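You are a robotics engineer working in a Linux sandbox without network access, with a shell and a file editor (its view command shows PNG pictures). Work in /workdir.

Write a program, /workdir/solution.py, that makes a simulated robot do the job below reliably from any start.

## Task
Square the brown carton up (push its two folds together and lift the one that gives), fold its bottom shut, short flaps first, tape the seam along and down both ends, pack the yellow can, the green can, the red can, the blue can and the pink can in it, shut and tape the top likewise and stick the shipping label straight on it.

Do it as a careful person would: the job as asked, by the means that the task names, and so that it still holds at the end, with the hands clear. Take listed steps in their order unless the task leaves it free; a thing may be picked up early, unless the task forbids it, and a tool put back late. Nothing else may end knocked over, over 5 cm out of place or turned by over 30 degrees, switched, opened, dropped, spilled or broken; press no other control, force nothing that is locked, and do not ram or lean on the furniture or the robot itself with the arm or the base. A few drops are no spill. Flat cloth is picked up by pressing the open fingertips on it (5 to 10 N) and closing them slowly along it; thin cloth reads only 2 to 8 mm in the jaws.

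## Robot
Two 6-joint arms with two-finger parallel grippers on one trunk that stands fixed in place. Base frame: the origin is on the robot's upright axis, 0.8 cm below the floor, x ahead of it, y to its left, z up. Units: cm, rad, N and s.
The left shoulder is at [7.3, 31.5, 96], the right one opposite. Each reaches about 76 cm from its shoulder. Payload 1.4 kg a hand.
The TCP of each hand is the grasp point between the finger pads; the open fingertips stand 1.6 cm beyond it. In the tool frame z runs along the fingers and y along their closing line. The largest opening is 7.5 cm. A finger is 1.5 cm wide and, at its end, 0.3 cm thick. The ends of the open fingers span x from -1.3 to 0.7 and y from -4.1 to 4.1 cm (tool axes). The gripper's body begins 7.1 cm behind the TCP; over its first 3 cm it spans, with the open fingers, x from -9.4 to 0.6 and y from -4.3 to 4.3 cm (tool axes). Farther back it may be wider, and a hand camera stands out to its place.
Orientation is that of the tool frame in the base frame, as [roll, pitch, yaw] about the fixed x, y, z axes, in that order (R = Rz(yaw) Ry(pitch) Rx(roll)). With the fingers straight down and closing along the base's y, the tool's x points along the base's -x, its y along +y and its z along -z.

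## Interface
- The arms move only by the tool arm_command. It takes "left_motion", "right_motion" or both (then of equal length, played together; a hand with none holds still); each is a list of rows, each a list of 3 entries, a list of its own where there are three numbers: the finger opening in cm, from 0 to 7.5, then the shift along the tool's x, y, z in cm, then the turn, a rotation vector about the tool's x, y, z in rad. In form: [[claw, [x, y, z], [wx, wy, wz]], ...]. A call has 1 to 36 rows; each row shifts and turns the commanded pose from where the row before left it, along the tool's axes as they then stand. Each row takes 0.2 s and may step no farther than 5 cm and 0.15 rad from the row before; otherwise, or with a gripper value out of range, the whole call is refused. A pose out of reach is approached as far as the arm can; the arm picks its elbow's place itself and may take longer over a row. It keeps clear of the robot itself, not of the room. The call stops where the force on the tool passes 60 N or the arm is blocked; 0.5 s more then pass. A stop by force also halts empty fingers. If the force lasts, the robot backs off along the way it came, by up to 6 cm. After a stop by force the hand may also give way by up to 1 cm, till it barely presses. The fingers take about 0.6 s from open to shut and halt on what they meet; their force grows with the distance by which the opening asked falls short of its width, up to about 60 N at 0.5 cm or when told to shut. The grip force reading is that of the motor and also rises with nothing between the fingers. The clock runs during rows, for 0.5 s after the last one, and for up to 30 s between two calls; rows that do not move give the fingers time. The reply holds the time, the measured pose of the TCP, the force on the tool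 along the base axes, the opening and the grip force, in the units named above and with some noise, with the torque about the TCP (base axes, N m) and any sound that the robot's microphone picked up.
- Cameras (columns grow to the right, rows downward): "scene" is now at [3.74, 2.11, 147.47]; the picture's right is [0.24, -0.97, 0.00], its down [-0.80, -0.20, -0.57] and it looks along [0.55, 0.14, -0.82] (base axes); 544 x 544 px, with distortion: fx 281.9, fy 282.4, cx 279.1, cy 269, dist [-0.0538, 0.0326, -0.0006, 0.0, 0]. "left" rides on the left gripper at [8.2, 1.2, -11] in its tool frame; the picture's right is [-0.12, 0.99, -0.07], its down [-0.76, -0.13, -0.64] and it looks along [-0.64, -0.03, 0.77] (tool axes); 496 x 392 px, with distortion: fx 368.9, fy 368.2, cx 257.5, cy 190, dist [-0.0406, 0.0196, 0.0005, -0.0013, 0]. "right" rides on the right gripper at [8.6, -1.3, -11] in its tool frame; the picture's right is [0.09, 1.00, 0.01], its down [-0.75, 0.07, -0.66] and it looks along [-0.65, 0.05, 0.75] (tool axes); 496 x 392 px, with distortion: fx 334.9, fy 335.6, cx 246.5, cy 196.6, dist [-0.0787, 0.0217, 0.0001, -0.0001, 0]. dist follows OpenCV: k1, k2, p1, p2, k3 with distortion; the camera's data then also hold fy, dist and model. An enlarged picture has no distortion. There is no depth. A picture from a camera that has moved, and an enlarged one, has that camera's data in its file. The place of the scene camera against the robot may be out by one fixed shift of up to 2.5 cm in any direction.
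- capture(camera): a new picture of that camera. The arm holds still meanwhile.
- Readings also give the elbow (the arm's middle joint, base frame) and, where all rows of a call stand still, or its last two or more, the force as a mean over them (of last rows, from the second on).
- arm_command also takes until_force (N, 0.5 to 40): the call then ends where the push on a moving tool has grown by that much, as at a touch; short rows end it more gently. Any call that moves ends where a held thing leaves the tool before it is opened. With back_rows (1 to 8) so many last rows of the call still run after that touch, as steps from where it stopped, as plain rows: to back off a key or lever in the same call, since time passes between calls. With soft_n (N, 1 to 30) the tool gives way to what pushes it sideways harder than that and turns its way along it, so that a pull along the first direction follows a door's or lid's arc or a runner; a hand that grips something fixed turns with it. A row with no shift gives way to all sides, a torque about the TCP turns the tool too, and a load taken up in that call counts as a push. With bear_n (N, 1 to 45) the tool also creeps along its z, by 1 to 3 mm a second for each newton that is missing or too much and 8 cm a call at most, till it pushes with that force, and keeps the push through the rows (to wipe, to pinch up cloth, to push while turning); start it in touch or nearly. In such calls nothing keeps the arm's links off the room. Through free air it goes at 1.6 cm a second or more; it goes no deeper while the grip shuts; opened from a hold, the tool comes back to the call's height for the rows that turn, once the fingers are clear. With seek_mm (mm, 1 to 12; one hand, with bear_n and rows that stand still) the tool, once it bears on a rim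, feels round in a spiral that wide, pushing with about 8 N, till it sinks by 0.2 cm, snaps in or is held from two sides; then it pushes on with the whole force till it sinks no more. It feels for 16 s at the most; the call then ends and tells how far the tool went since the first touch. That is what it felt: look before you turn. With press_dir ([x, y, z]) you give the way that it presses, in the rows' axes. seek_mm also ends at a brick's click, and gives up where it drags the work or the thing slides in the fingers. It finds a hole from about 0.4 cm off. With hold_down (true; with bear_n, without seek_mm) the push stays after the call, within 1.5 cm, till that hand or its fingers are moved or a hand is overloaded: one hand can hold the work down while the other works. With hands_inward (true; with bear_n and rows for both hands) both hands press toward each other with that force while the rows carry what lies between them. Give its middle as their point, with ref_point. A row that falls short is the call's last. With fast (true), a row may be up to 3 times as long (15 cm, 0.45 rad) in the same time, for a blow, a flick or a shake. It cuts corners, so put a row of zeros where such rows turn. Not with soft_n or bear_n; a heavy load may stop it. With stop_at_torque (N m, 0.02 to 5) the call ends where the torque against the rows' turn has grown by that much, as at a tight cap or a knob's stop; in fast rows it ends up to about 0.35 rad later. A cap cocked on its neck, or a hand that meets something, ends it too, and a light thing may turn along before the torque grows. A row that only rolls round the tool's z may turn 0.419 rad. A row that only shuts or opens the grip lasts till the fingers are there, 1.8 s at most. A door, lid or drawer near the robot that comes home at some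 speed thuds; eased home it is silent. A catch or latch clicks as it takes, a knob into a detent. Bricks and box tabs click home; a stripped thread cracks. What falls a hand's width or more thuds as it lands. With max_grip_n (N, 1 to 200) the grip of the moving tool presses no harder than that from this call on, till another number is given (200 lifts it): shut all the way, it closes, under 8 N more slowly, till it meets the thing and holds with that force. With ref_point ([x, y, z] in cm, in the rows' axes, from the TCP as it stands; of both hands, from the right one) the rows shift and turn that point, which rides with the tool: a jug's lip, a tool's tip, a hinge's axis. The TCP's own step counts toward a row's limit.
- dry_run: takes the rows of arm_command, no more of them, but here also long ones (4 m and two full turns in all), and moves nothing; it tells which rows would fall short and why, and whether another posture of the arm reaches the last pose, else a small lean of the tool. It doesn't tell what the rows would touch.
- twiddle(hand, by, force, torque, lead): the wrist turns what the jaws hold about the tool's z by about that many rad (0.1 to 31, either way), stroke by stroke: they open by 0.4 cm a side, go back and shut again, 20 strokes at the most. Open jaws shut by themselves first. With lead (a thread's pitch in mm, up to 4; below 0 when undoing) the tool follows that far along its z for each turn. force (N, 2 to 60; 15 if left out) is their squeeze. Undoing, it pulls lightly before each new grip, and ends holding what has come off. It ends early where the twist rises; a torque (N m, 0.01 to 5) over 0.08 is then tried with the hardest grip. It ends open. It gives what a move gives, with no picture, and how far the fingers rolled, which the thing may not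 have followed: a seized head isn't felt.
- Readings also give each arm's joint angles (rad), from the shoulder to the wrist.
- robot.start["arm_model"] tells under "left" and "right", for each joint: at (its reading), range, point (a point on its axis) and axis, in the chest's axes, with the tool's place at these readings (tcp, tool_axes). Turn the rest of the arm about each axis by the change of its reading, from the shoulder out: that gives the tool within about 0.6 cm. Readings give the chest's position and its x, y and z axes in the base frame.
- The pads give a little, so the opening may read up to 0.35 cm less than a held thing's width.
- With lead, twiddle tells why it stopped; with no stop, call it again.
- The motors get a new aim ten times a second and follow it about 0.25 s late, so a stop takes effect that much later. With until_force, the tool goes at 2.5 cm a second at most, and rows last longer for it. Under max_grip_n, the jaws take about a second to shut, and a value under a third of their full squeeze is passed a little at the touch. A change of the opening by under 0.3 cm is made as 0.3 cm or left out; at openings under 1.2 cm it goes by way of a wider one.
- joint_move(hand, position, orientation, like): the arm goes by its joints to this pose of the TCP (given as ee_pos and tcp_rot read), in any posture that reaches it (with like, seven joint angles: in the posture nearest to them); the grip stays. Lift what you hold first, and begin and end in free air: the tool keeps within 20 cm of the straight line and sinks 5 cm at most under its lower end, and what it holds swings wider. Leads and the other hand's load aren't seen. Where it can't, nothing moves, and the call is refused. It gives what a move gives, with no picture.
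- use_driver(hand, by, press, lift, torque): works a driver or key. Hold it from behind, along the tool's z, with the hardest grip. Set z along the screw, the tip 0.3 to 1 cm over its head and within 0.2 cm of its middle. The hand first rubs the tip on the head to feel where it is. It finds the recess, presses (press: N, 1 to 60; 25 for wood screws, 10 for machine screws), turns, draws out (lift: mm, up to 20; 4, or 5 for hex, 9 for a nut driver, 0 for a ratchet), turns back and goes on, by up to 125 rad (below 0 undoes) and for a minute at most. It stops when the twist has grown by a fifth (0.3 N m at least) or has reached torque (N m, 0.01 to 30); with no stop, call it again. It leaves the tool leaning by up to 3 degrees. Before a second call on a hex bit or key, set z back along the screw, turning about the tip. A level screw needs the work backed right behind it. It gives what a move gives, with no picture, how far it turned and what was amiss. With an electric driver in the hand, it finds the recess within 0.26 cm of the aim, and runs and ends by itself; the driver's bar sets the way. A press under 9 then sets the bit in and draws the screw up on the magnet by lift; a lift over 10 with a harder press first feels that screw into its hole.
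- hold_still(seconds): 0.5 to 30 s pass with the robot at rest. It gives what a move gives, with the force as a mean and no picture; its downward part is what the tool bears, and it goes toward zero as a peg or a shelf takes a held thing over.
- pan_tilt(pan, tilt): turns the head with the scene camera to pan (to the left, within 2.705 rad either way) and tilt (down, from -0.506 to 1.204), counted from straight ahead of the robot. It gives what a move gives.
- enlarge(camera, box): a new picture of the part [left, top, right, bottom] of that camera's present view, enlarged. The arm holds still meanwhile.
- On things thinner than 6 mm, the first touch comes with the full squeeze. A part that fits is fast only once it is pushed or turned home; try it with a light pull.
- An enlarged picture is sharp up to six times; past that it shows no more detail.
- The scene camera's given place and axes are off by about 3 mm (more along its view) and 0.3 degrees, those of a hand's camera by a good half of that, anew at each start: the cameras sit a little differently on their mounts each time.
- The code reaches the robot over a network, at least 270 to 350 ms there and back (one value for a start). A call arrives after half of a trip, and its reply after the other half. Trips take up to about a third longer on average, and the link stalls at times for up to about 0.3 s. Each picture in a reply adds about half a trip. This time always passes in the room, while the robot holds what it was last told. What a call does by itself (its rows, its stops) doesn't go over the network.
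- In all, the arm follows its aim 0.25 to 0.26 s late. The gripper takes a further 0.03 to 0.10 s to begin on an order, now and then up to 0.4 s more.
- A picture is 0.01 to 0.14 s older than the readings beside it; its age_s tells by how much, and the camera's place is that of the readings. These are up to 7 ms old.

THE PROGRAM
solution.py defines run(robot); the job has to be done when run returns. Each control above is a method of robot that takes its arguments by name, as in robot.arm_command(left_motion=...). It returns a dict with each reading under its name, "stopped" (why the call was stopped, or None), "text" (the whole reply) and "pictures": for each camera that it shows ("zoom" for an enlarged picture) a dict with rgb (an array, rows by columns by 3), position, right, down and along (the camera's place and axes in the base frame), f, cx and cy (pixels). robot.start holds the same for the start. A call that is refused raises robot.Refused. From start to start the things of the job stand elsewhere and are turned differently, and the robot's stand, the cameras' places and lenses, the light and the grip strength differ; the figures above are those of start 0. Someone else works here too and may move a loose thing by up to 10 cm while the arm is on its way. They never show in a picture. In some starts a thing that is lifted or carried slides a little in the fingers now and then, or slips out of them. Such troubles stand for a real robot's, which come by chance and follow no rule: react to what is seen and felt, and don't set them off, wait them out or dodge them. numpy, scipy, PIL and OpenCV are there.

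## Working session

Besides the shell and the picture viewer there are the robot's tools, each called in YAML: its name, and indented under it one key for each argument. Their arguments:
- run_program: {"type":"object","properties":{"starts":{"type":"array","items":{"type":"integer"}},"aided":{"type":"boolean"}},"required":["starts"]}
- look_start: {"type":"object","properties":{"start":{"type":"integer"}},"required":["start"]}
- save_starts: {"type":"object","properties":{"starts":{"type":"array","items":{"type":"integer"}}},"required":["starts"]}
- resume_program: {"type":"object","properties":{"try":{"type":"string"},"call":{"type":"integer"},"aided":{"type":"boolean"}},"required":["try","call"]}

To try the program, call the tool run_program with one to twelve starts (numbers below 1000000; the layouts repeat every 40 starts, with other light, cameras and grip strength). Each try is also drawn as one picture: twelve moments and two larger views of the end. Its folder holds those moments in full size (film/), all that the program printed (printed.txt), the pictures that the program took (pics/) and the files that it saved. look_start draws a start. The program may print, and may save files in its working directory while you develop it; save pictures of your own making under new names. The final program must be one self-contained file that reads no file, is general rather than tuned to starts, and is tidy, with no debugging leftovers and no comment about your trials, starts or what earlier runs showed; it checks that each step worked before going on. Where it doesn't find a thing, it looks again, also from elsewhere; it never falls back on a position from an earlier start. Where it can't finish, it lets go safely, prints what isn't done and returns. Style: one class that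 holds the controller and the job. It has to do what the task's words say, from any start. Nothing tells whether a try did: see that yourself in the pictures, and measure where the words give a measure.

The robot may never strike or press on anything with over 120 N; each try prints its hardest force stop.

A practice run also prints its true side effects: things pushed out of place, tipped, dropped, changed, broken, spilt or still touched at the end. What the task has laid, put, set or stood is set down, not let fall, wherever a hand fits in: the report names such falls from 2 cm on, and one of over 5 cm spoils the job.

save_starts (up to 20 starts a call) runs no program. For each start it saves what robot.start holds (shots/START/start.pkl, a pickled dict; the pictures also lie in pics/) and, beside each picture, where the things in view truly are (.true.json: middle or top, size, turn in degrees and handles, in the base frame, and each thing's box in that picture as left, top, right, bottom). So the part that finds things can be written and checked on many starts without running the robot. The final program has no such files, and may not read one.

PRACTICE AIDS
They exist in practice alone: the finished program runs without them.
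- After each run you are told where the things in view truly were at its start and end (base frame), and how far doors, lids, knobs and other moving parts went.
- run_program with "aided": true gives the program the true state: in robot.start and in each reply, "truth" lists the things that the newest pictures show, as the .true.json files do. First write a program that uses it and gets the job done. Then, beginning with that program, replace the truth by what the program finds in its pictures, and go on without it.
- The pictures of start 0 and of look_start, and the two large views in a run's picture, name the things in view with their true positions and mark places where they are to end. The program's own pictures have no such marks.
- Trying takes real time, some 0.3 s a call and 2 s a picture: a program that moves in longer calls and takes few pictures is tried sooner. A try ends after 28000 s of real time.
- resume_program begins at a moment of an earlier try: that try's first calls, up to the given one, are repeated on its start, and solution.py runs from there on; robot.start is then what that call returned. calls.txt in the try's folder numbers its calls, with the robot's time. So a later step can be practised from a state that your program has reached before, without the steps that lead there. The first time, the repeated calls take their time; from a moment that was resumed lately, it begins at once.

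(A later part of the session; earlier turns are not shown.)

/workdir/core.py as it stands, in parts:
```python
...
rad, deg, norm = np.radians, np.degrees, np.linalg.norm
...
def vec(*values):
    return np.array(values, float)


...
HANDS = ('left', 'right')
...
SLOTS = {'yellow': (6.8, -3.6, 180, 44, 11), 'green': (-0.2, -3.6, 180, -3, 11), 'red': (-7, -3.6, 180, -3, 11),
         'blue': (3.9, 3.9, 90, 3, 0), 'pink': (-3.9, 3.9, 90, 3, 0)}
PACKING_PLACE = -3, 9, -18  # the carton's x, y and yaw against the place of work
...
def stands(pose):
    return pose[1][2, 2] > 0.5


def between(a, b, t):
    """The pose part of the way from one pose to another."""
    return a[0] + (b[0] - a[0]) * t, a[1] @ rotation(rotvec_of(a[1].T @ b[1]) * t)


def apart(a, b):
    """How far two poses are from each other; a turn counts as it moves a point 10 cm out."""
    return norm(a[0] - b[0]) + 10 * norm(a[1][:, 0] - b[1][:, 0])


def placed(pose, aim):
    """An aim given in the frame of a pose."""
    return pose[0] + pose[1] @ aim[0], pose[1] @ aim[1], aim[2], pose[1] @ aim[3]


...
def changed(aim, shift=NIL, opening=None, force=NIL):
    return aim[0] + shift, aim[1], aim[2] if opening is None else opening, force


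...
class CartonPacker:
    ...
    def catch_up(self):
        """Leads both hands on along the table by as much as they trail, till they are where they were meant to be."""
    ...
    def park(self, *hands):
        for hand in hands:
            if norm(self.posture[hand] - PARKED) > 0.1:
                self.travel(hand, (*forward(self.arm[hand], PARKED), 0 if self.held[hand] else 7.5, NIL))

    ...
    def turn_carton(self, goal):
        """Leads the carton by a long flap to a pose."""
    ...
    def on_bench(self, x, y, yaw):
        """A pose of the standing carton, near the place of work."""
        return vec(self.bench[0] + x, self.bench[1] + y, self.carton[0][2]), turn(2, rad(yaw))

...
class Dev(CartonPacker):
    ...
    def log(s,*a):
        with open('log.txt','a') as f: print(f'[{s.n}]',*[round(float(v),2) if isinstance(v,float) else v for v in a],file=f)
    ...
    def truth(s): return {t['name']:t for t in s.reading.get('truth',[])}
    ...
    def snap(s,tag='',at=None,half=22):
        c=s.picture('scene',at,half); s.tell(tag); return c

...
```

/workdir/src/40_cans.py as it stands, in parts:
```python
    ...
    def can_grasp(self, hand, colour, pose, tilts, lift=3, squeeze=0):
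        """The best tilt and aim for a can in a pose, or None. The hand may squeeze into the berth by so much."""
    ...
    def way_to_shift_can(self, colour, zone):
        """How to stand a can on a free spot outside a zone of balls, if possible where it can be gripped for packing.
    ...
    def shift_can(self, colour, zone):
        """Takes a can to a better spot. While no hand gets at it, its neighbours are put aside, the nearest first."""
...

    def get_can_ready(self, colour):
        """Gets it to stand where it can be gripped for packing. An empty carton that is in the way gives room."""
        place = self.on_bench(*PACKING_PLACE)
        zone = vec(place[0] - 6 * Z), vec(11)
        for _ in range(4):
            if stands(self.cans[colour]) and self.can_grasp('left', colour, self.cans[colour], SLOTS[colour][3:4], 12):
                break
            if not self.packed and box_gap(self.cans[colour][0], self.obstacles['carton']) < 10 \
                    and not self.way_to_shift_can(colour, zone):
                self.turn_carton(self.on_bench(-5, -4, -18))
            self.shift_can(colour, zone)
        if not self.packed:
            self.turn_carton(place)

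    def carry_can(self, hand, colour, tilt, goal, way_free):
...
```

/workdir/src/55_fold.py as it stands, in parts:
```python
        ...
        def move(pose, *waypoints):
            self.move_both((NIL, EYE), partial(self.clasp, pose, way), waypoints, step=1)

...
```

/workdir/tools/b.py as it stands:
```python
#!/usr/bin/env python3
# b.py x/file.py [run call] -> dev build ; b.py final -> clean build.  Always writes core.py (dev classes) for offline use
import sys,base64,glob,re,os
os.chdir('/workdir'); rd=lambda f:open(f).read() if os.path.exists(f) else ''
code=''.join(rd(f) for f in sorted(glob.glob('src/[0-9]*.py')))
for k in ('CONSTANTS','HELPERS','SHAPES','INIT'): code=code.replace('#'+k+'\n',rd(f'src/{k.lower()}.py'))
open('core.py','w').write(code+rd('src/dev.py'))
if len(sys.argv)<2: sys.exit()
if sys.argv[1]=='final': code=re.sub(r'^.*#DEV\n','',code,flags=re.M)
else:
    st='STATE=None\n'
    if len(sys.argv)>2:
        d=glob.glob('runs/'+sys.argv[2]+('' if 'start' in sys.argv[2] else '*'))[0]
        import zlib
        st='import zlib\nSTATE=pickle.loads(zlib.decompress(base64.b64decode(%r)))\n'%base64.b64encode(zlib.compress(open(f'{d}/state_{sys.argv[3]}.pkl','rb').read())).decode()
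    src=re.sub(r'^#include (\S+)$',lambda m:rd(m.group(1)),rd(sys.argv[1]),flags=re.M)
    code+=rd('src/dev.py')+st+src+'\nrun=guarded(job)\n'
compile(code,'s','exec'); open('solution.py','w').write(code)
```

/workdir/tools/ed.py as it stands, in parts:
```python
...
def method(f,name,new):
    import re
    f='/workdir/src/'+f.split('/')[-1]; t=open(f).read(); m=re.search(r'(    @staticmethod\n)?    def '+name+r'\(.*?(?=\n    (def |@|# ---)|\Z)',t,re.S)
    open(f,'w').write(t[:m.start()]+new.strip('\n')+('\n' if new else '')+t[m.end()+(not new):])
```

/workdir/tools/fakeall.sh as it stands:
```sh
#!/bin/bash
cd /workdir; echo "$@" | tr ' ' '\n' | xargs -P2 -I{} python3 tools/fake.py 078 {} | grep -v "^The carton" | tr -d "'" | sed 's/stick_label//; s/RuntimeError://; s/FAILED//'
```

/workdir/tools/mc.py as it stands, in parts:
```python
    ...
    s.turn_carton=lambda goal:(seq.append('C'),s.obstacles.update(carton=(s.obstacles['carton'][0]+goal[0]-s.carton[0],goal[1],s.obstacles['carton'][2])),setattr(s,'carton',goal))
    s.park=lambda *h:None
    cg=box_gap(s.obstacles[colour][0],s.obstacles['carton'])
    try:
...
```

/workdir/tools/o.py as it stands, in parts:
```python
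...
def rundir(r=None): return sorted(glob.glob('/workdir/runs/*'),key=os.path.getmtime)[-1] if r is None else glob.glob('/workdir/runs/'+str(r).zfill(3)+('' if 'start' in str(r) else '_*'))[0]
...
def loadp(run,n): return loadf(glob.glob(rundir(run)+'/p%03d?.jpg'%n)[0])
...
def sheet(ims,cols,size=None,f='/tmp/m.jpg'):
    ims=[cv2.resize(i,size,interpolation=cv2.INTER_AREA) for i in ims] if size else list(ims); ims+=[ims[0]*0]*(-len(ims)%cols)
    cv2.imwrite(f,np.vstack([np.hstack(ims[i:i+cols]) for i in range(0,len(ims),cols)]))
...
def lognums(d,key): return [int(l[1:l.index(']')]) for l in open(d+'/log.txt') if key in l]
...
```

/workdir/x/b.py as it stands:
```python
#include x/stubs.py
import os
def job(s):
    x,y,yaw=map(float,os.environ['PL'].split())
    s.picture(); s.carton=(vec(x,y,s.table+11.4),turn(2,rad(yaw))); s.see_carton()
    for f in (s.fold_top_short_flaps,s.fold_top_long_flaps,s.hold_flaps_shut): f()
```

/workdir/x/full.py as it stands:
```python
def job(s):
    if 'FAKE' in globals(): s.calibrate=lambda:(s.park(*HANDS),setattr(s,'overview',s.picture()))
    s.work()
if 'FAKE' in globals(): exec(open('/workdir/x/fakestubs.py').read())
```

```bash
cd /workdir; cat src/55_fold.py | grep -v "#DEV"
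```

```text
    # ------------------------------------------------------------------ folding

    def crease(self, hand, flap, fork, end, give=0.13):
        """Folds a flap by the aims fork(angle, force), while the other hand leans against the push.

        The finger would slide down a stiff flap if it ran ahead, so it waits for it and pushes the harder.
        Give is how far, for each newton, the fingers and the carton yield without the joints showing it.
        """
        def stroke(*angles, dwell=0):
            aims = [placed(self.carton, fork(a, force=force)) for a in angles]
            self.move(step=0.7, dwell=dwell, **{
                hand: [changed(aim, give * aim[3] * LEVEL, force=aim[3]) for aim in aims],
                other: [changed(hold, force=hold[3] - aim[3] * LEVEL) for aim in aims]})
            return (self.lag(other) * LEVEL - self.lag(hand)) @ unit(aims[-1][3])

        other, trouble = OTHER[hand], f'a {"long" if flap > 1 else "short"} flap does not fold'
        hold, angle, force = self.aim[other], max(self.flaps[flap], 0), 5.5 if flap > 1 else 4.5
        for _ in range(9):
            if angle > 55:
                break
            trail = stroke(angle + 10, angle + 20)
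            angle, force = angle + np.clip(20 - 10 * trail, 0, 20), np.clip(force + trail, 3, 10)
        if angle <= 55:
            raise RuntimeError(trouble)
        stroke(*np.linspace(angle, end, 6)[1:], dwell=2)
        self.expect(trouble, hand)

    def splay_long_flaps(self):
        """Bends both a little outward, so that the short flaps pass between them.

        For want of reach, the empty carton is rocked toward the robot meanwhile, and it is set down square.
        """
        def pinch(hand, height, opening, angle=0, shear=0):
            out, ahead = -SIDE[hand] * Y, np.sign((self.carton[0] - ARMS[hand][1]) @ self.carton[1][:, 0]) * X
            place, lean = (2, 0.4) if hand == 'left' and not empty else (-6, 1.1)
            flap = (out - out[1] * X * rad(shear) * empty) * WIDTH / 2, rotation(np.cross(Z, out) * rad(angle))
            return placed(flap, (height * Z + place * ahead, frame(lean * ahead - Z, -ahead), opening, NIL))

        empty = not self.packed
        self.approach(**{hand: lambda hand=hand: pinch(hand, 10.5, 4.5) for hand in HANDS[::-1]})
        self.move_both(self.carton, pinch, [(9.5, 4.5), (6, 4.5)])
        self.grip(0, *HANDS)
        (p, axes), edge, shear = self.carton, vec(0, -WIDTH / 2, -HEIGHT - FLAP), 1.1 * (93 - self.shear)
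        rocked = axes @ turn(0, rad(8) * empty)
        self.move_both((p + (axes - rocked) @ edge, rocked), pinch, [(6, 0, 14, shear + 5)], spin=0.06, dwell=1)
        self.move_both(self.carton, pinch, [(6, 0, 3, shear)], spin=0.06)
        self.grip(3, *HANDS)
        self.move_both(self.carton, pinch, [(10.5, 3, 1)])
        self.flaps[2:] = -3

    def fold_bottom_short_flaps(self):
        """Folds both at once, and then so far into the carton that they spring back to level."""
        def fork(hand, angle, radius=LEVER, force=0, opening=3.5):
            return on_flap(SIDE[hand] * X, 0.3 * Y, angle, radius, force, opening)

        def poke(hand, angle, radius=3.6, force=0):
            tilt = np.interp(angle, (100, 140), (13, 3.5))
            return on_flap(SIDE[hand] * X, 0.3 * Y, angle, radius, force, 0, tilt, -2 * Y)

        self.turn_carton(self.on_bench(-2, 0, -90))
        self.splay_long_flaps()
        self.approach(**{hand: lambda hand=hand: fork(hand, -12, 9.5) for hand in HANDS})
        stroke = [(angle, LEVER, min(angle / 3, 3.8)) for angle in range(0, 101, 5)]
        self.move_both(self.carton, fork, [(-12, 9), (-12,), (-5,), *stroke], step=0.6, dwell=2)
        self.expect('a short flap does not fold', *HANDS)
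        self.move_both(self.carton, fork, [(angle, LEVER, 0, 0) for angle in (85, 65, 45)])
        self.move_both(self.carton, poke, [(40, 4.5)])
        self.flaps[:2] = 52
        self.see_carton()
        for deepest in (150, 165, 170):
            angles = np.linspace(55, deepest, 10)
            stroke = [(a, np.interp(a, (105, 135), (4.8, 3.6)), np.interp(a, (55, 90), (0, 4.5))) for a in angles]
            self.move_both(self.carton, poke, stroke, step=1, dwell=2)
            self.expect('a short flap does not go down', *HANDS)
            self.move_both(self.carton, poke, [(a,) for a in angles[::-2]] + [(45, 4.5)])
            self.flaps[:2] = 95
            self.see_carton()
        self.move_both(self.carton, poke, [(8, 9)])

    def turn_carton(self, goal):
        """Leads the carton by a long flap to a pose."""
        def grasp(hand, side, x, lean, camera):
            flap = side * WIDTH / 2 * Y, turn(0, side * rad(max(self.flaps[2 + (side > 0)], 0)))
            return hand, [placed(flap, (vec(x, 0, z), frame(lean * X - Z, camera * X), 5, NIL)) for z in (11, 10, 6)]

        def reach(choice):
            return self.margin(choice[0], *[placed(pose, choice[1][0]) for pose in poses])

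        if apart(self.carton, goal) < 2.5:
            return
        poses = [between(self.carton, goal, t) for t in np.linspace(0, 1, 7)]
        sides = [side for side, angle in zip((-1, 1), self.flaps[2:]) if angle < self.flaps[2:].min() + 15]
        choices = starmap(grasp, product(HANDS, sides, (-5, 5), (-0.5, 0.5), (-1, 1)))
        hand, (above, near, pinch) = max(choices, key=reach)
        self.park(OTHER[hand])
        self.approach(**{hand: lambda: above})
        self.move(self.carton, **{hand: [near, pinch]})
        self.pinch_flaps(hand)
        self.move(**{hand: [placed(between(self.carton, goal, t), changed(pinch, opening=0))
                            for t in np.linspace(0, 1, 7)]})
        self.grip(5, hand)
        self.move(goal, **{hand: above})
        self.carton = goal
        self.see_carton()
        if apart(self.carton, goal) > 6:
            raise RuntimeError('the carton does not follow the hand')

    def pinch_flaps(self, *hands):
        self.grip(0, *hands)
        if not all(0.12 < self.opening(hand) < 1 for hand in hands):
            raise RuntimeError('the fingers missed a flap')

    @staticmethod
    def long_fork(hand, angle, radius=LEVER, force=0, opening=3.5, shift=NIL):
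        """The aim for folding the long flap on the hand's own side."""
        tilt, lean = (np.interp(angle, (0, 45), (18, 26)), 0.25) if hand == 'left' else (28, 0.2)
        return on_flap(-SIDE[hand] * Y, lean * X, angle, radius, force, opening, tilt, shift)

    def fold_first_bottom_long_flap(self):
        """The right hand creases its flap while the left one keeps the carton from sliding."""
        if self.flaps[2] > CREASED:
            return
        left, right = (partial(self.long_fork, hand) for hand in HANDS)
        self.approach(left=lambda: left(-10, 9.5), right=lambda: right(-10, 9.5))
        self.move(self.carton, left=[left(-13, 3.5), left(0, 3.5, 0, 2.8)],
                  right=[right(-12), right(max(self.flaps[2], 0))])
        self.crease('right', 2, right, 95, 0.24)
        self.move(self.carton, 2, left=[left(-16, 3.5), left(-10, 9.5)], right=self.letting_up('right'))
        self.flaps[2] = 48

    def letting_up(self, hand, radius=LEVER):
        """The aims by which a hand lets its long flap spring back, and leaves it."""
        return [self.long_fork(hand, a, radius, 0, 0) for a in SPRINGING] + [self.long_fork(hand, 10, 9, 0, 0)]

    def fold_last_long_flap(self):
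        """The left hand creases its flap while the right one presses the other down, which keeps the carton there."""
        if self.flaps[3] > CREASED:
            return
        left, right = (partial(self.long_fork, hand) for hand in HANDS)
        self.approach(left=lambda: left(-10, 9.5), right=lambda: right(10, 9, 0, 0))
        self.move(self.carton, left=left(-12), right=right(20, 3.2, 0, 0))
        self.move(self.carton, 0.8, left=left(max(self.flaps[3], 0)),
                  right=[right(a, 3.2, force, 0) for a, force in ((45, 2), (60, 6), (75, 9), (91, 15))])
        self.crease('left', 3, left, 95, 0.18)
        self.move(self.carton, 2, left=self.letting_up('left'), right=self.letting_up('right', 3.2))
        self.flaps[3] = 48
        if self.see_carton()[2:].min() < CREASED:
            raise RuntimeError('the long flaps are not creased')

    def turn_carton_over(self):
        """Lifts it between a left fingertip, as the pivot, and the open right fingers, which roll it round."""
        def hold(hand, height, roll, tilt, force=11, gap=0):
            wall = (WIDTH + BOARD) / 2 + gap
            if hand == 'left':
                way = turn(1, -rad(np.interp(height, (12, 29), (20, 60)))) @ -Z
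                return touch(vec(0, wall, height), frame(0.4 * way - Y, -X - way[0] * Z), 0, -force * Y)
            axes = turn(0, -rad(tilt)) @ turn(1, rad(roll + 12)) @ frame(Y, X)
            return touch(vec(0, -wall - 1.7 * np.sin(rad(tilt)), height), axes, 3.2, force * Y)

        def room(pose):
            arms = [self.balls_at(hand, *[placed(pose, hold(hand, *w)) for w in landing]) for hand in HANDS]
            return min(1, *[gap for balls in arms for gap in self.gaps(balls, 'carton').values()])

        if self.stance == 'upright':
            return
        start, top, end, down = 11.4, 29, 7.3, (-(HEIGHT + FLAP) * Z, EYE)
        landing = [(end, 180, 16), (end, 180, 16, 0), (end + 0.5, 180, 18, 0, 1.5), (end + 6, 180, 20, 0, 4)]
        self.approach(**{hand: lambda hand=hand: placed(down, hold(hand, start + 2, 22, 18, 0, 4)) for hand in HANDS})
        foot = (self.carton[0] + down[0], self.carton[1])
        goal = max(((self.bench + vec(x, y, 0), turn(2, rad(-16))) for x in (0, 2) for y in (0, 3, -2, 6)), key=room)
        self.move_both(foot, hold, [(start, 10, 15, 0, 2), (start, 0, 15, 0), (start, 0, 15)], step=0.7, dwell=1)
        self.move_both(foot, hold, [(20, 0, 8)])
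        self.move_both(goal, hold, [(top, roll, 0) for roll in range(0, 181, 30)])
        self.stance, self.flaps = 'upright', np.zeros(4)
        self.carton, self.shear = (goal[0] + (HEIGHT + BOARD) * Z, goal[1]), 180 - self.shear
        self.move_both(goal, hold, [(13, 180, 8)])
        self.expect('the carton has slid in the hands', *HANDS)
        self.move_both(goal, hold, landing, step=0.7)
        self.see_carton()

    @staticmethod
    def clasp(pose, way, hand, gap=0, force=0, rise=0):
        """The aim with shut fingers against a long wall of the packed carton, bearing some of its weight.

        The hands face each other to shift it (way 0), and are staggered to turn it left (1) or right (-1).
        """
        tilt, roll, depth = (0.42, -0.1, 3.1) if way else (0.34, 0.3, 3.5)
        out, lean = -SIDE[hand] * Y, vec(0.1 + 0.3 * SIDE[hand] * yaw_of(pose), 0, -tilt)
        point = out * ((WIDTH + BOARD) / 2 + gap) + vec(way * (3 * way + 5.5 * SIDE[hand]), 0, rise - depth)
        return placed(pose, touch(point, frame(lean - out, roll * Z - X), 0, force * (0.22 * Z - out)))

    def push_carton(self, goal):
        """Takes the packed carton between both hands and leads it toward a pose; learns how hard it is to turn."""
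        def move(pose, *waypoints):
            self.move_both((NIL, EYE), partial(self.clasp, pose, way), waypoints, step=1)

        def beside(hand):
            return placed(undone(self.carton), self.clasp(self.carton, way, hand, 3, 0, 3))

        twist, aside = yaw_of(goal) - yaw_of(self.carton), (goal[0] - self.carton[0]) @ self.carton[1][:, 1]
        way = np.sign(twist) if abs(twist) > 0.12 and -20 < aside / twist < 8 else 0
        force = self.turning_force if way else 12
        self.approach(**{hand: partial(beside, hand) for hand in HANDS})
        move(self.carton, (1.7,), (0,), (0, force))
        poses = [between(self.carton, goal, t) for t in (0.3, 0.6, 1)]
        self.move(step=1, **{hand: [self.clasp(pose, way, hand, 0, force) for pose in poses] for hand in HANDS})
        self.catch_up()
        move(goal, (0, force), (0,), (1,), (2.5, 0, 4))
        self.carton = goal
        self.see_carton()
        self.turning_force = np.clip(self.turning_force + 15 * way * (yaw_of(goal) - yaw_of(self.carton)), 1, 6.5)

    def slide_carton(self, goal):
        for slack in (2, 2.5, 3):
            if apart(self.carton, goal) > slack:
                self.push_carton(goal)
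        if apart(self.carton, goal) > 4:
            raise RuntimeError('the carton does not follow the hands')

    def fold_top_short_flaps(self):
        """Folds one after the other onto the cans, and leaves one left fingertip on each, since they spring back."""
        def near(angle, radius=5.4, force=0, tilt=25):
            return on_flap(-X, 0.45 * Y, angle, radius, force, 4, tilt)

        def far(angle, radius=5.3, force=0):
            return on_flap(X, -0.3 * Y, angle, radius, force, 4, np.clip(angle / 5, 0, 12) - radius)

        def bridge(angle):
            return on_flap(X, -0.55 * Y, angle, 6.9, 0, 7.5, 0, 2.5 * Y)

        self.flaps[:2] = self.flaps[:2].clip(0, 50)
        down = np.clip(90 + 8 * (HEIGHT - 2 * BOARD - 0.5 - self.can_height), 95, 104)
        self.approach(left=lambda: far(-12, 9.5), right=lambda: near(-12, 9.5))
        self.move(self.carton, left=[far(-24, 3.2), far(min(self.flaps[1], 30), 3)],
                  right=[near(-14), near(self.flaps[0])])
        self.crease('right', 0, near, down, 0.18)
        self.move(self.carton, left=[far(-24, 3.2), far(-16, 5.5)], right=pressing(near(down, 5), 17))
        self.flaps[0] = down
        self.see_carton()
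        self.move(self.carton, left=far(self.flaps[1]))
        self.crease('left', 1, far, down)
        self.move(self.carton, left=[far(a) for a in SPRINGING] + [bridge(35)], right=pressing(near(down, 5, 0, 40), 7))
        self.flaps[1] = 52
        self.see_carton()
        self.move(self.carton, 0.6, left=[bridge(a) for a in np.linspace(40, down, 6)] + [pressing(bridge(down), 17)])
        self.expect('the short flaps do not go down', 'left')
        self.move(self.carton, right=[changed(near(down, 5, 0, 40), way)
                                      for way in (NIL, vec(-4, -1, 2), vec(-7, -2, 10))])
        self.flaps[:2] = down
        self.see_carton()

    def fold_first_top_long_flap(self):
        """Once it is creased, it keeps the short flaps down, so that the left hand can leave them."""
        def right(angle, radius=None, force=0):
            return on_flap(-Y, 0.25 * X, angle, radius or np.interp(angle, (60, 90), (5.5, 5)), force, 3.2,
                           np.interp(angle, (70, 90), (50, 38)))

        self.travel('right', right(-15, 9.3), self.carton)
        self.move(self.carton, right=[right(-12), right(max(self.flaps[2], 0))])
        self.crease('right', 2, right, 92)
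        hold = self.aim['left']
        self.move(left=[changed(hold), changed(hold, 10 * Z + 3 * self.carton[1][:, 1])],
                  right=pressing(self.aim['right'], 9))
        self.move(self.carton, right=self.letting_up('right', 5))
        self.flaps[:3] = 90, 90, 48
        self.see_carton()
```

```bash
cd /workdir; cat > /tmp/e.py <<'E'
import sys; sys.path.insert(0,'tools'); from ed import *
method('40_cans.py','get_can_ready','''
    def get_can_ready(self, colour):
        """Gets it to stand where it can be gripped for packing. If need be, the carton gives room meanwhile."""
        place, move_carton = self.on_bench(*PACKING_PLACE), self.slide_carton if self.packed else self.turn_carton
        zone = vec(place[0] - 6 * Z), vec(13)
        for _ in range(4):
            if stands(self.cans[colour]) and self.can_grasp('left', colour, self.cans[colour], SLOTS[colour][3:4], 12):
                break
            if self.cans[colour][0][1] < 30 and not self.way_to_shift_can(colour, zone):
                move_carton(self.on_bench(-5, -6, -18))
            self.shift_can(colour, zone)
        if apart(self.carton, place) > 8:
            move_carton(place)
''')
sub('tools/mc.py',"    s.park=lambda *h:None\n","    s.park=lambda *h:None; s.slide_carton=s.turn_carton\n")
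E
python3 /tmp/e.py; python3 tools/b.py; grep -n "def apart" -A4 src/*.py | cut -c1-150; (timeout 560 python3 tools/mc.py 2 200 > /tmp/mc0.txt &  timeout 560 python3 tools/mc.py 1 200 > /tmp/mc1.txt; wait); cat /tmp/mc0.txt; echo; cat /tmp/mc1.txt
```

```text
src/helpers.py:39:def apart(a, b):
src/helpers.py-40-    """How far two poses are from each other; a turn counts as it moves a point 10 cm out."""
src/helpers.py-41-    return norm(a[0] - b[0]) + 10 * norm(a[1][:, 0] - b[1][:, 0])
src/helpers.py-42-
src/helpers.py-43-
10 107_start268 354 blue [53.  0.] 223 carton gap 4.2 C,X 3s
17 107_start272 445 pink [35. 22.] 325 carton gap 3.6 C,63U,C,X 1s
22 107_start267 381 pink [76. -2.] 295 carton gap 28.1 C,X 2s
81 107_start267 381 pink [ 77. -13.] stands carton gap 32.2 C,X 2s
92 107_start255 316 red [66. -4.] 308 carton gap 20.4 C,X 1s
136 107_start268 291 yellow [44. 23.] 69 carton gap 6.7 C,-90L,-63U,C 4s
149 107_start253 355 blue [74. 67.] 71 carton gap 58.8 X 1s
190 106_start250 328 red [60. 12.] 12 carton gap 9.9 C,125L,63U,C 6s
6 of 182

43 107_start272 382 yellow [57. 48.] 222 carton gap 35.3 X 1s
47 106_start244 381 pink [62.  5.] 20 carton gap 13.2 C,110L,45U,C 6s
134 107_start268 354 blue [67.  0.] 360 carton gap 17.8 C,135L,-55U,C 3s
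139 107_start268 354 blue [70. -4.] 187 carton gap 21.6 C,X 3s
158 106_start246 349 blue [65. 15.] 28 carton gap 15.7 C,135L,45U,C 8s
175 107_start267 381 pink [ 70. -12.] 54 carton gap 26.0 C,X 6s
190 106_start248 331 red [19. 35.] 195 carton gap 19.2 X 1s
4 of 185
```

```bash
cd /workdir; grep "CHECKPOINT pack_can" runs/127_start369/log.txt; cat > x/t.py <<'E'
def job(s):
    def cans(): s.snap('c',s.carton[0],18); s.log({k[:3]:(t['centre'],t['tilt']) for k,t in s.truth().items() if k.endswith('can')})
    cans(); s.turn_carton(s.on_bench(-5,-6,-18)); s.park(*HANDS); cans()
    s.turn_carton(s.on_bench(*PACKING_PLACE)); s.park(*HANDS); cans()
E
n=$(grep "CHECKPOINT pack_can pink" runs/127_start369/log.txt | head -1 | tr -d '[' | cut -d] -f1); echo $n; python3 tools/b.py x/t.py 127_start369 $n
```

```text
[310] CHECKPOINT pack_can yellow t 649.9
[331] CHECKPOINT pack_can yellow t 677.5
[364] CHECKPOINT pack_can green t 764.4
[388] CHECKPOINT pack_can red t 815.0
[412] CHECKPOINT pack_can blue t 867.3
[445] CHECKPOINT pack_can pink t 939.6
445
```

resume_program:
  try: "127_start369"
  call: 445
  aided: true

```text
start 369: the program ran to its end; ended at 981 s after 21 calls; force stops 0; side effects: none; picture: runs/130_start369/film.png
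truly, at the start (base frame, cm): brown carton middle [40.6, 2.2, 73.5], turned -66.0 degrees; yellow can middle [50.9, 34.1, 77.8], turned -13.0 degrees; brown carton inside top [36.1, 0.2, 81.2], turned -66.0 degrees; green can middle [60.2, 37.1, 77.8], turned 149.0 degrees; red can middle [46.6, 18.7, 77.8], turned 171.0 degrees; blue can middle [63.8, 11.6, 77.8], turned -129.0 degrees; pink can middle [43.0, 37.8, 77.8], turned 167.0 degrees; shipping label middle [54.2, -33.4, 80.8], turned -92.0 degrees; red tape gun middle [38.8, -35.9, 76.2], turned -70.0 degrees; brown carton right bottom flap middle [39.6, -17.9, 73.8], turned to -0.0 degrees (shut 90.0, open 0.0); label feeder middle [56.8, -33.5, 77.1], turned -92.0 degrees; brown carton back bottom flap middle [38.0, -15.3, 74.4], turned to 0.0 degrees (shut 90.0, open 0.0); brown carton back wall middle [46.6, -11.5, 74.4], turned to 178.0 degrees (shut 90.0, open 0.0)
truly, at the end (base frame, cm): brown carton middle [36.1, 0.3, 79.1], turned 161.0 degrees; yellow can middle [43.4, 2.8, 78.6], turned 29.0 degrees; green can middle [37.1, 5.1, 78.2], turned -49.0 degrees; red can middle [30.1, 7.0, 78.6], turned 29.0 degrees; blue can middle [42.8, 10.6, 78.6], turned -90.0 degrees; pink can middle [36.4, 41.6, 77.8], turned 146.0 degrees; shipping label middle [54.2, -33.4, 80.8], turned -92.0 degrees; red tape gun middle [38.5, -36.2, 76.2], turned -70.0 degrees; brown carton back top flap middle [40.4, 15.2, 88.5], turned to -1.5 degrees (shut 90.0, open 0.0); label feeder middle [56.8, -33.5, 77.1], turned -92.0 degrees; brown carton right top flap middle [28.1, 11.1, 88.1], turned to 0.5 degrees (shut 90.0, open 0.0)
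truly, parts that move: brown carton right bottom flap turns from 90 (shut) to 0 (open) degrees: -0 at the start, -7.3 to 160.7 on the way, 90 at the end; brown carton back bottom flap turns from 90 (shut) to 0 (open) degrees: 0 at the start, -14.8 to 90.4 on the way, 90.3 at the end; brown carton back wall turns from 90 (shut) to 0 (open) degrees: 178 at the start, 45 to 178 on the way, 92.6 at the end; brown carton left top flap turns from 90 (shut) to 0 (open) degrees: 0 at the start, -0.2 to 0 on the way, -0.2 at the end; brown carton front top flap turns from 90 (shut) to 0 (open) degrees: 0 at the start, -1.9 to 2.7 on the way, 1.2 at the end; brown carton left wall turns from 90 (shut) to 0 (open) degrees: 2 at the start, 2 to 135 on the way, 87.4 at the end; brown carton back top flap turns from 90 (shut) to 0 (open) degrees: 0 at the start, -1.8 to 6.5 on the way, -1.5 at the end; brown carton left bottom flap turns from 90 (shut) to 0 (open) degrees: 0 at the start, -0.6 to 161 on the way, 90 at the end
```

```bash
cd /workdir; cut -c1-220 runs/130_start369/log.txt; rm -f /tmp/m.jpg; python3 - <<'E'
import sys; sys.path.insert(0,"/workdir/tools")
from o import *
sheet([loadp(130,n)['rgb'][...,::-1] for n in lognums(rundir(130),' c TRUE')],3,(330,330))
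E
```

```text
[446] c TRUE frto=1 lebo=90 lewa=87 ([37.4, 0.7, 79.1], 162.0, 90) [39.8, 8.1, 74.1]
[446] {'yel': ([44.7, 3.5, 78.6], 0), 'gre': ([38.4, 5.7, 78.2], 0), 'red': ([31.1, 7.6, 78.7], 3), 'blu': ([44.0, 11.3, 78.6], 0), 'pin': ([36.4, 41.6, 77.8], 0)}
[448] see carton [ 38.6   8.2  84.9 -18.   91.   -1.    1.   -2.    1. ] 0.96 T ft1
[454] see carton [ 37.6  -2.1  84.9 -16.   91.   -1.    1.   -2.    1. ] 0.87 T bt1 ft1
[456] c TRUE  ([36.7, -10.0, 79.1], 165.0, 90) [38.7, -2.5, 74.1]
[456] {'yel': ([43.9, -6.9, 78.6], 0), 'gre': ([37.4, -5.0, 78.2], 0), 'red': ([30.4, -3.4, 78.6], 0), 'blu': ([42.8, 0.8, 78.6], 0), 'pin': ([36.4, 41.6, 77.8], 0)}
[458] see carton [ 37.6  -2.2  84.9 -16.   91.   -1.    1.   -2.    1. ] 0.9 T bt1 ft1
[464] see carton [ 37.5   7.8  84.9 -19.   91.   -1.    1.   -2.    1. ] 0.97 T bt-2 ft1
[466] c TRUE bato=-2 ([36.1, 0.3, 79.1], 161.0, 90) [38.5, 7.6, 74.1]
[466] {'yel': ([43.4, 2.8, 78.6], 0), 'gre': ([37.1, 5.1, 78.2], 0), 'red': ([30.1, 7.0, 78.6], 0), 'blu': ([42.8, 10.6, 78.6], 0), 'pin': ([36.4, 41.6, 77.8], 0)}
[466] CHECKPOINT end t 980.2
```

View /tmp/m.jpg

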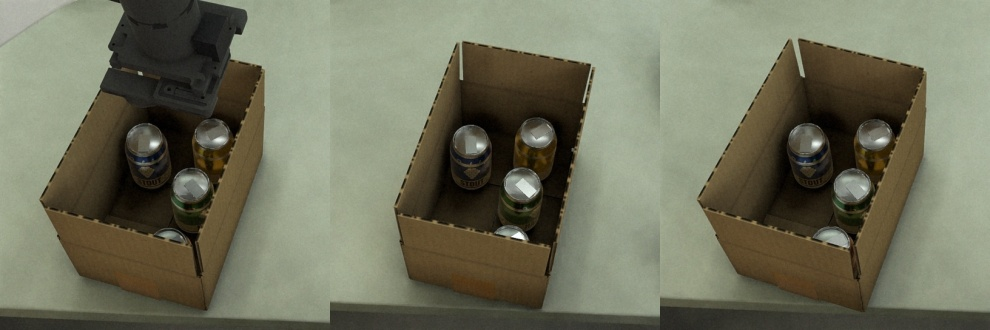

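```bash
cd /workdir; cat > /tmp/e.py <<'E'
import sys; sys.path.insert(0,'tools'); from ed import *
sub('src/40_cans.py',
"        place, move_carton = self.on_bench(*PACKING_PLACE), self.slide_carton if self.packed else self.turn_carton\n",
"        place = self.on_bench(*PACKING_PLACE)\n","move_carton(","self.turn_carton(")
sub('src/55_fold.py',
"""        self.move(**{hand: [placed(between(self.carton, goal, t), changed(pinch, opening=0))
                            for t in np.linspace(0, 1, 7)]})
""",
"""        way = [placed(between(self.carton, goal, t), changed(pinch, opening=0)) for t in np.linspace(0, 1, 7)]
        self.move(**{hand: way})
        if self.packed:
            self.catch_up()
            self.move(**{hand: way[-1]})
""")
E
python3 /tmp/e.py
grep -H "expect a short flap does not \(fold\|go down\).*\] \[.*\] *$" runs/1[012]*/log.txt | python3 -c "
import sys,re,numpy as np
R={}
for l in sys.stdin:
    v=[np.array(x.split(),float) for x in re.findall(r'\[([^\]]*)\]',l)[1:]]
    if len(v)==2: R.setdefault('fold' in l,[]).append((round(float(max(map(np.linalg.norm,v))),1),l.split('/')[1]))
for k,v in R.items(): print(k,len(v),np.percentile([a for a,_ in v],[10,50,90]),sorted(v)[-12:])
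"; rm -f /tmp/m.jpg; python3 - <<'E'
import sys; sys.path.insert(0,"/workdir/tools")
from o import *
sheet([np.uint8(np.clip(loadp(r,n)['rgb'][...,::-1]*1.4,0,255)) for r,n in (('127_start366',195),('127_start366',197),('127_start372',205),('127_start372',207))],2,(500,500))
E
```

```text
True 75 [0.4 0.5 0.8] [(0.7, '127_start366'), (0.7, '127_start372'), (0.8, '100_start183'), (0.8, '101_start225'), (0.8, '106_start244'), (0.8, '114_start296'), (0.9, '107_start253'), (2.2, '127_start372'), (2.6, '127_start366'), (4.0, '100_start191'), (4.2, '100_start191'), (5.0, '100_start191')]
False 209 [0.5 0.7 0.8] [(0.9, '107_start253'), (0.9, '107_start253'), (0.9, '107_start268'), (0.9, '114_start296'), (0.9, '126_start356'), (0.9, '126_start357'), (0.9, '127_start366'), (0.9, '127_start374'), (1.0, '114_start296'), (1.0, '127_start364'), (4.1, '107_start253'), (4.7, '127_start372')]
```

View /tmp/m.jpg

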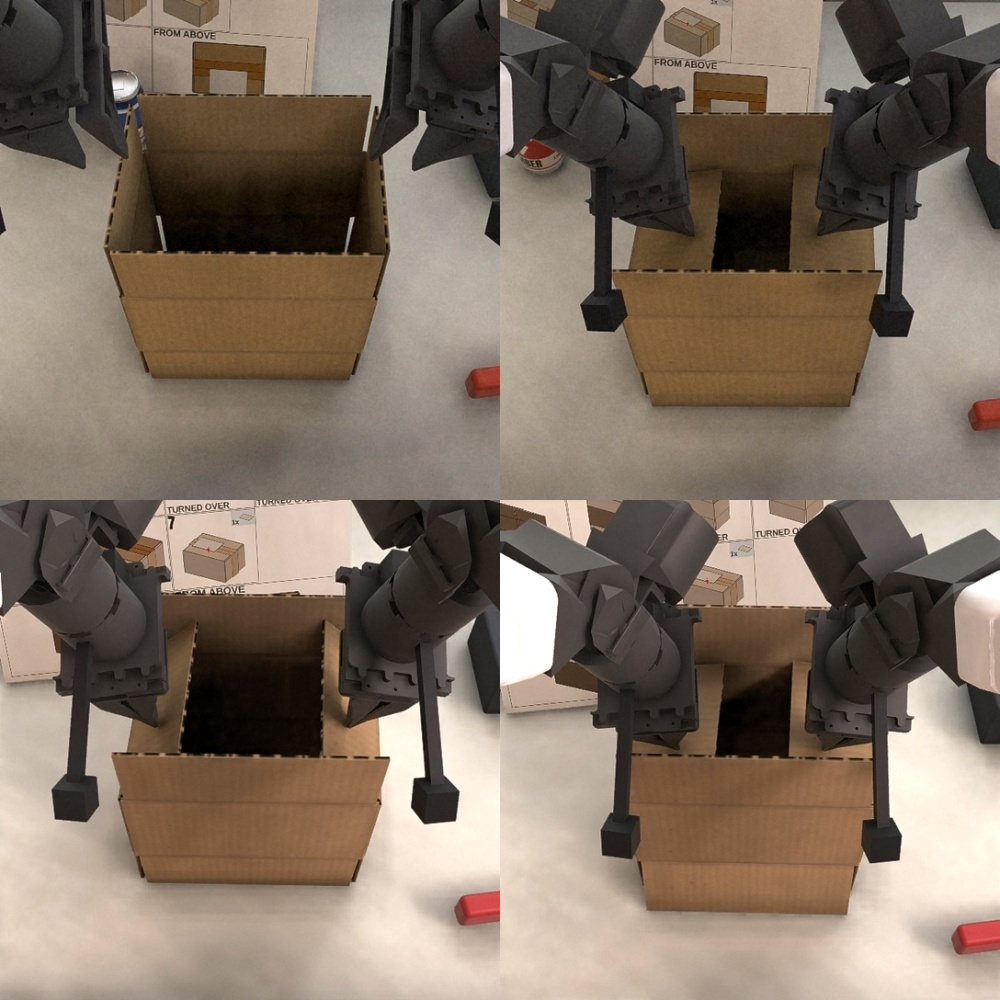

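```bash
cd /workdir; cat > tools/splay.py <<'E'
import glob,re,numpy as np
R=[]
for f in sorted(glob.glob('/workdir/runs/1[0-9][0-9]_*/log.txt')):
    L=open(f).read().split('\n')
    for i,l in enumerate(L):
        if 'expect a short flap does not fold' in l and l.count('[')==3 and 'see carton' in L[i-1]:
            lag=max(np.linalg.norm(np.array(x.split(),float)) for m in L[i:i+3] if 'expect' in m for x in re.findall(r'\[([^\]]*)\]',m)[1:])
            R.append((lag,f.split('/')[-2],L[i-1].split(' T ')[-1],re.sub(r'\(.*','',L[i-2].split('TRUE')[-1]),L[i+1].split(' T ')[-1][:40]))
for r in sorted(R)[::-1][:9]: print(round(r[0],1),*r[1:],sep=' | ')
from collections import Counter
print(Counter(' '.join(w for w in r[2].split() if w[:2] in('bb','fb','lw')) for r in R if r[0]<1.5).most_common())
E
python3 tools/splay.py
```

```text
5.0 | 100_start191 | bb-2 fb-1 lw81 |  babo=-13 frbo=-14 frto=1 lewa=78  | [368] trouble TRUE babo=-10 frbo=-13 leb
4.7 | 127_start372 | bb-2 fb-2 lw90 |  babo=-14 bato=1 frbo=-12 lewa=96  | bb-2 fb-1 lb42 lw87 rb44
4.2 | 100_start191 | bb-1 fb-4 lb31 lw82 rb26 |  babo=-9 bato=7 frbo=-16 frto=-7 lebo=32 lewa=81 ribo=26  | [396] trouble TRUE babo=-9 frbo=-9 lebo=
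4.1 | 107_start253 | bb-2 fb-1 lw91 |  babo=-13 frbo=-12 frto=1 lewa=97  | bb-2 fb-2 lb52 lw87 rb52
4.0 | 100_start191 | bb-2 fb-3 lb36 lw83 rb36 rt-1 |  babo=-9 bato=8 frbo=-16 frto=-4 lebo=38 lewa=80 ribo=36  | [432] trouble TRUE babo=-9 frbo=-10 lebo
2.6 | 127_start366 | bb-2 fb-1 lw89 |  babo=-13 frbo=-12 frto=1 lewa=95  | [197] trouble TRUE babo=-3 frbo=-3 lebo=
1.0 | 127_start364 | bb-2 fb-1 lw89 rt1 |  babo=-12 frbo=-14 lewa=98  | bb-2 fb-2 lb54 lt-1 lw87 rb54
0.9 | 106_start247 | bb-2 fb-1 lw92 rt1 |  babo=-13 frbo=-13 lewa=98  | bb-2 fb-1 lb56 lw88 rb54 rt1
0.9 | 126_start357 | bb-2 fb-1 lw90 rt1 |  babo=-13 frbo=-13 lewa=98  | bb-2 fb-1 lb54 lt-1 lw87 rb54
[('bb-2 fb-1 lw90', 14), ('bb-2 fb-1 lw89', 12), ('bb-2 fb-1 lw91', 9), ('bb-2 fb-1 lw88', 9), ('bb-2 fb-1 lw92', 4), ('bb-2 fb-1 lw82', 2), ('bb-2 fb-1 lw93', 2), ('bb-2 fb-1 lw94', 2), ('bb-2 fb-1 lw87', 2), ('bb-1 fb-1 lw76', 1), ('bb-2 fb-1 lw76', 1), ('bb-2 fb-1 lw78', 1), ('bb-2 fb-1 lw83', 1), ('bb-1 fb-1 lw78', 1), ('bb-2 fb-1 lw81', 1), ('bb-2 fb-1 lw84', 1), ('bb-1 fb-1 lw93', 1), ('bb-2 fb-2 lw86', 1), ('bb-1 fb-2 lw90', 1), ('bb-2 fb-2 lw88', 1), ('bb-2 fb-2 lw92', 1), ('bb-1 fb-2 lw88', 1)]
```

```bash
cd /workdir && cat tools/fa.sh && ls && wc -l src/*.py
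```

```text
#!/bin/bash
cd /workdir; tools/fakeall.sh "$@" | sed 's/,\? \?fold_first_top_long_flap:hands: -0.[0-9]*//' | grep -v "^[0-9]* {} \[\]\|^Trying\|^Stopped" | cut -c1-240 | head -16
core.py
exp
final_113.py
lib0.py
pics
runs
shots
solution.py
src
src_bak_101
start0
tools
x
   195 src/00_head.py
   246 src/10_motion.py
   182 src/20_calib.py
   248 src/30_eyes.py
   191 src/40_cans.py
   189 src/50_square.py
   277 src/55_fold.py
   171 src/60_tape.py
    92 src/70_label.py
   119 src/90_run.py
    36 src/constants.py
    70 src/dev.py
    82 src/helpers.py
     5 src/init.py
   102 src/shapes.py
  2205 total
```

```bash
cd /workdir && cat tools/fakeall.sh && python3 tools/b.py && python3 tools/b.py x/full.py && time tools/fa.sh $(seq 0 39)
```

```text
#!/bin/bash
cd /workdir; echo "$@" | tr ' ' '\n' | xargs -P2 -I{} python3 tools/fake.py 078 {} | grep -v "^The carton" | tr -d "'" | sed 's/stick_label//; s/RuntimeError://; s/FAILED//'
2 {slide_flat_carton:lean: -22.0, slide_flat_carton:hands: -2.36, slide_flat_carton:body: -0.01, grip_gun:body: -5.39, put_gun_down:body: -4.9, take_label:body: -1.38} [] press_label  t 1036.95
7 {open_carton:red: -1.2, fold_top_short_flaps:hands: -0.21} [] press_label  t 914.85
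16 {open_carton:gun handle: -0.42} [] press_label  t 926.55
25 {fold_top_short_flaps:hands: -0.01} [] press_label  t 911.95
30 {fold_top_short_flaps:hands: -0.26} [] press_label  t 925.8
33 {open_carton:pink: -0.12} [] press_label  t 903.8
37 {fold_top_short_flaps:hands: -0.2} [] press_label  t 926.25
real	5m10.109s
user	9m49.582s
sys	0m3.128s
```

```bash
cd /workdir && python3 tools/b.py x/full.py && wc -l solution.py && tail -5 solution.py | cut -c1-200
```

```text
2208 solution.py
    if 'FAKE' in globals(): s.calibrate=lambda:(s.park(*HANDS),setattr(s,'overview',s.picture()))
    s.work()
if 'FAKE' in globals(): exec(open('/workdir/x/fakestubs.py').read())

run=guarded(job)
```

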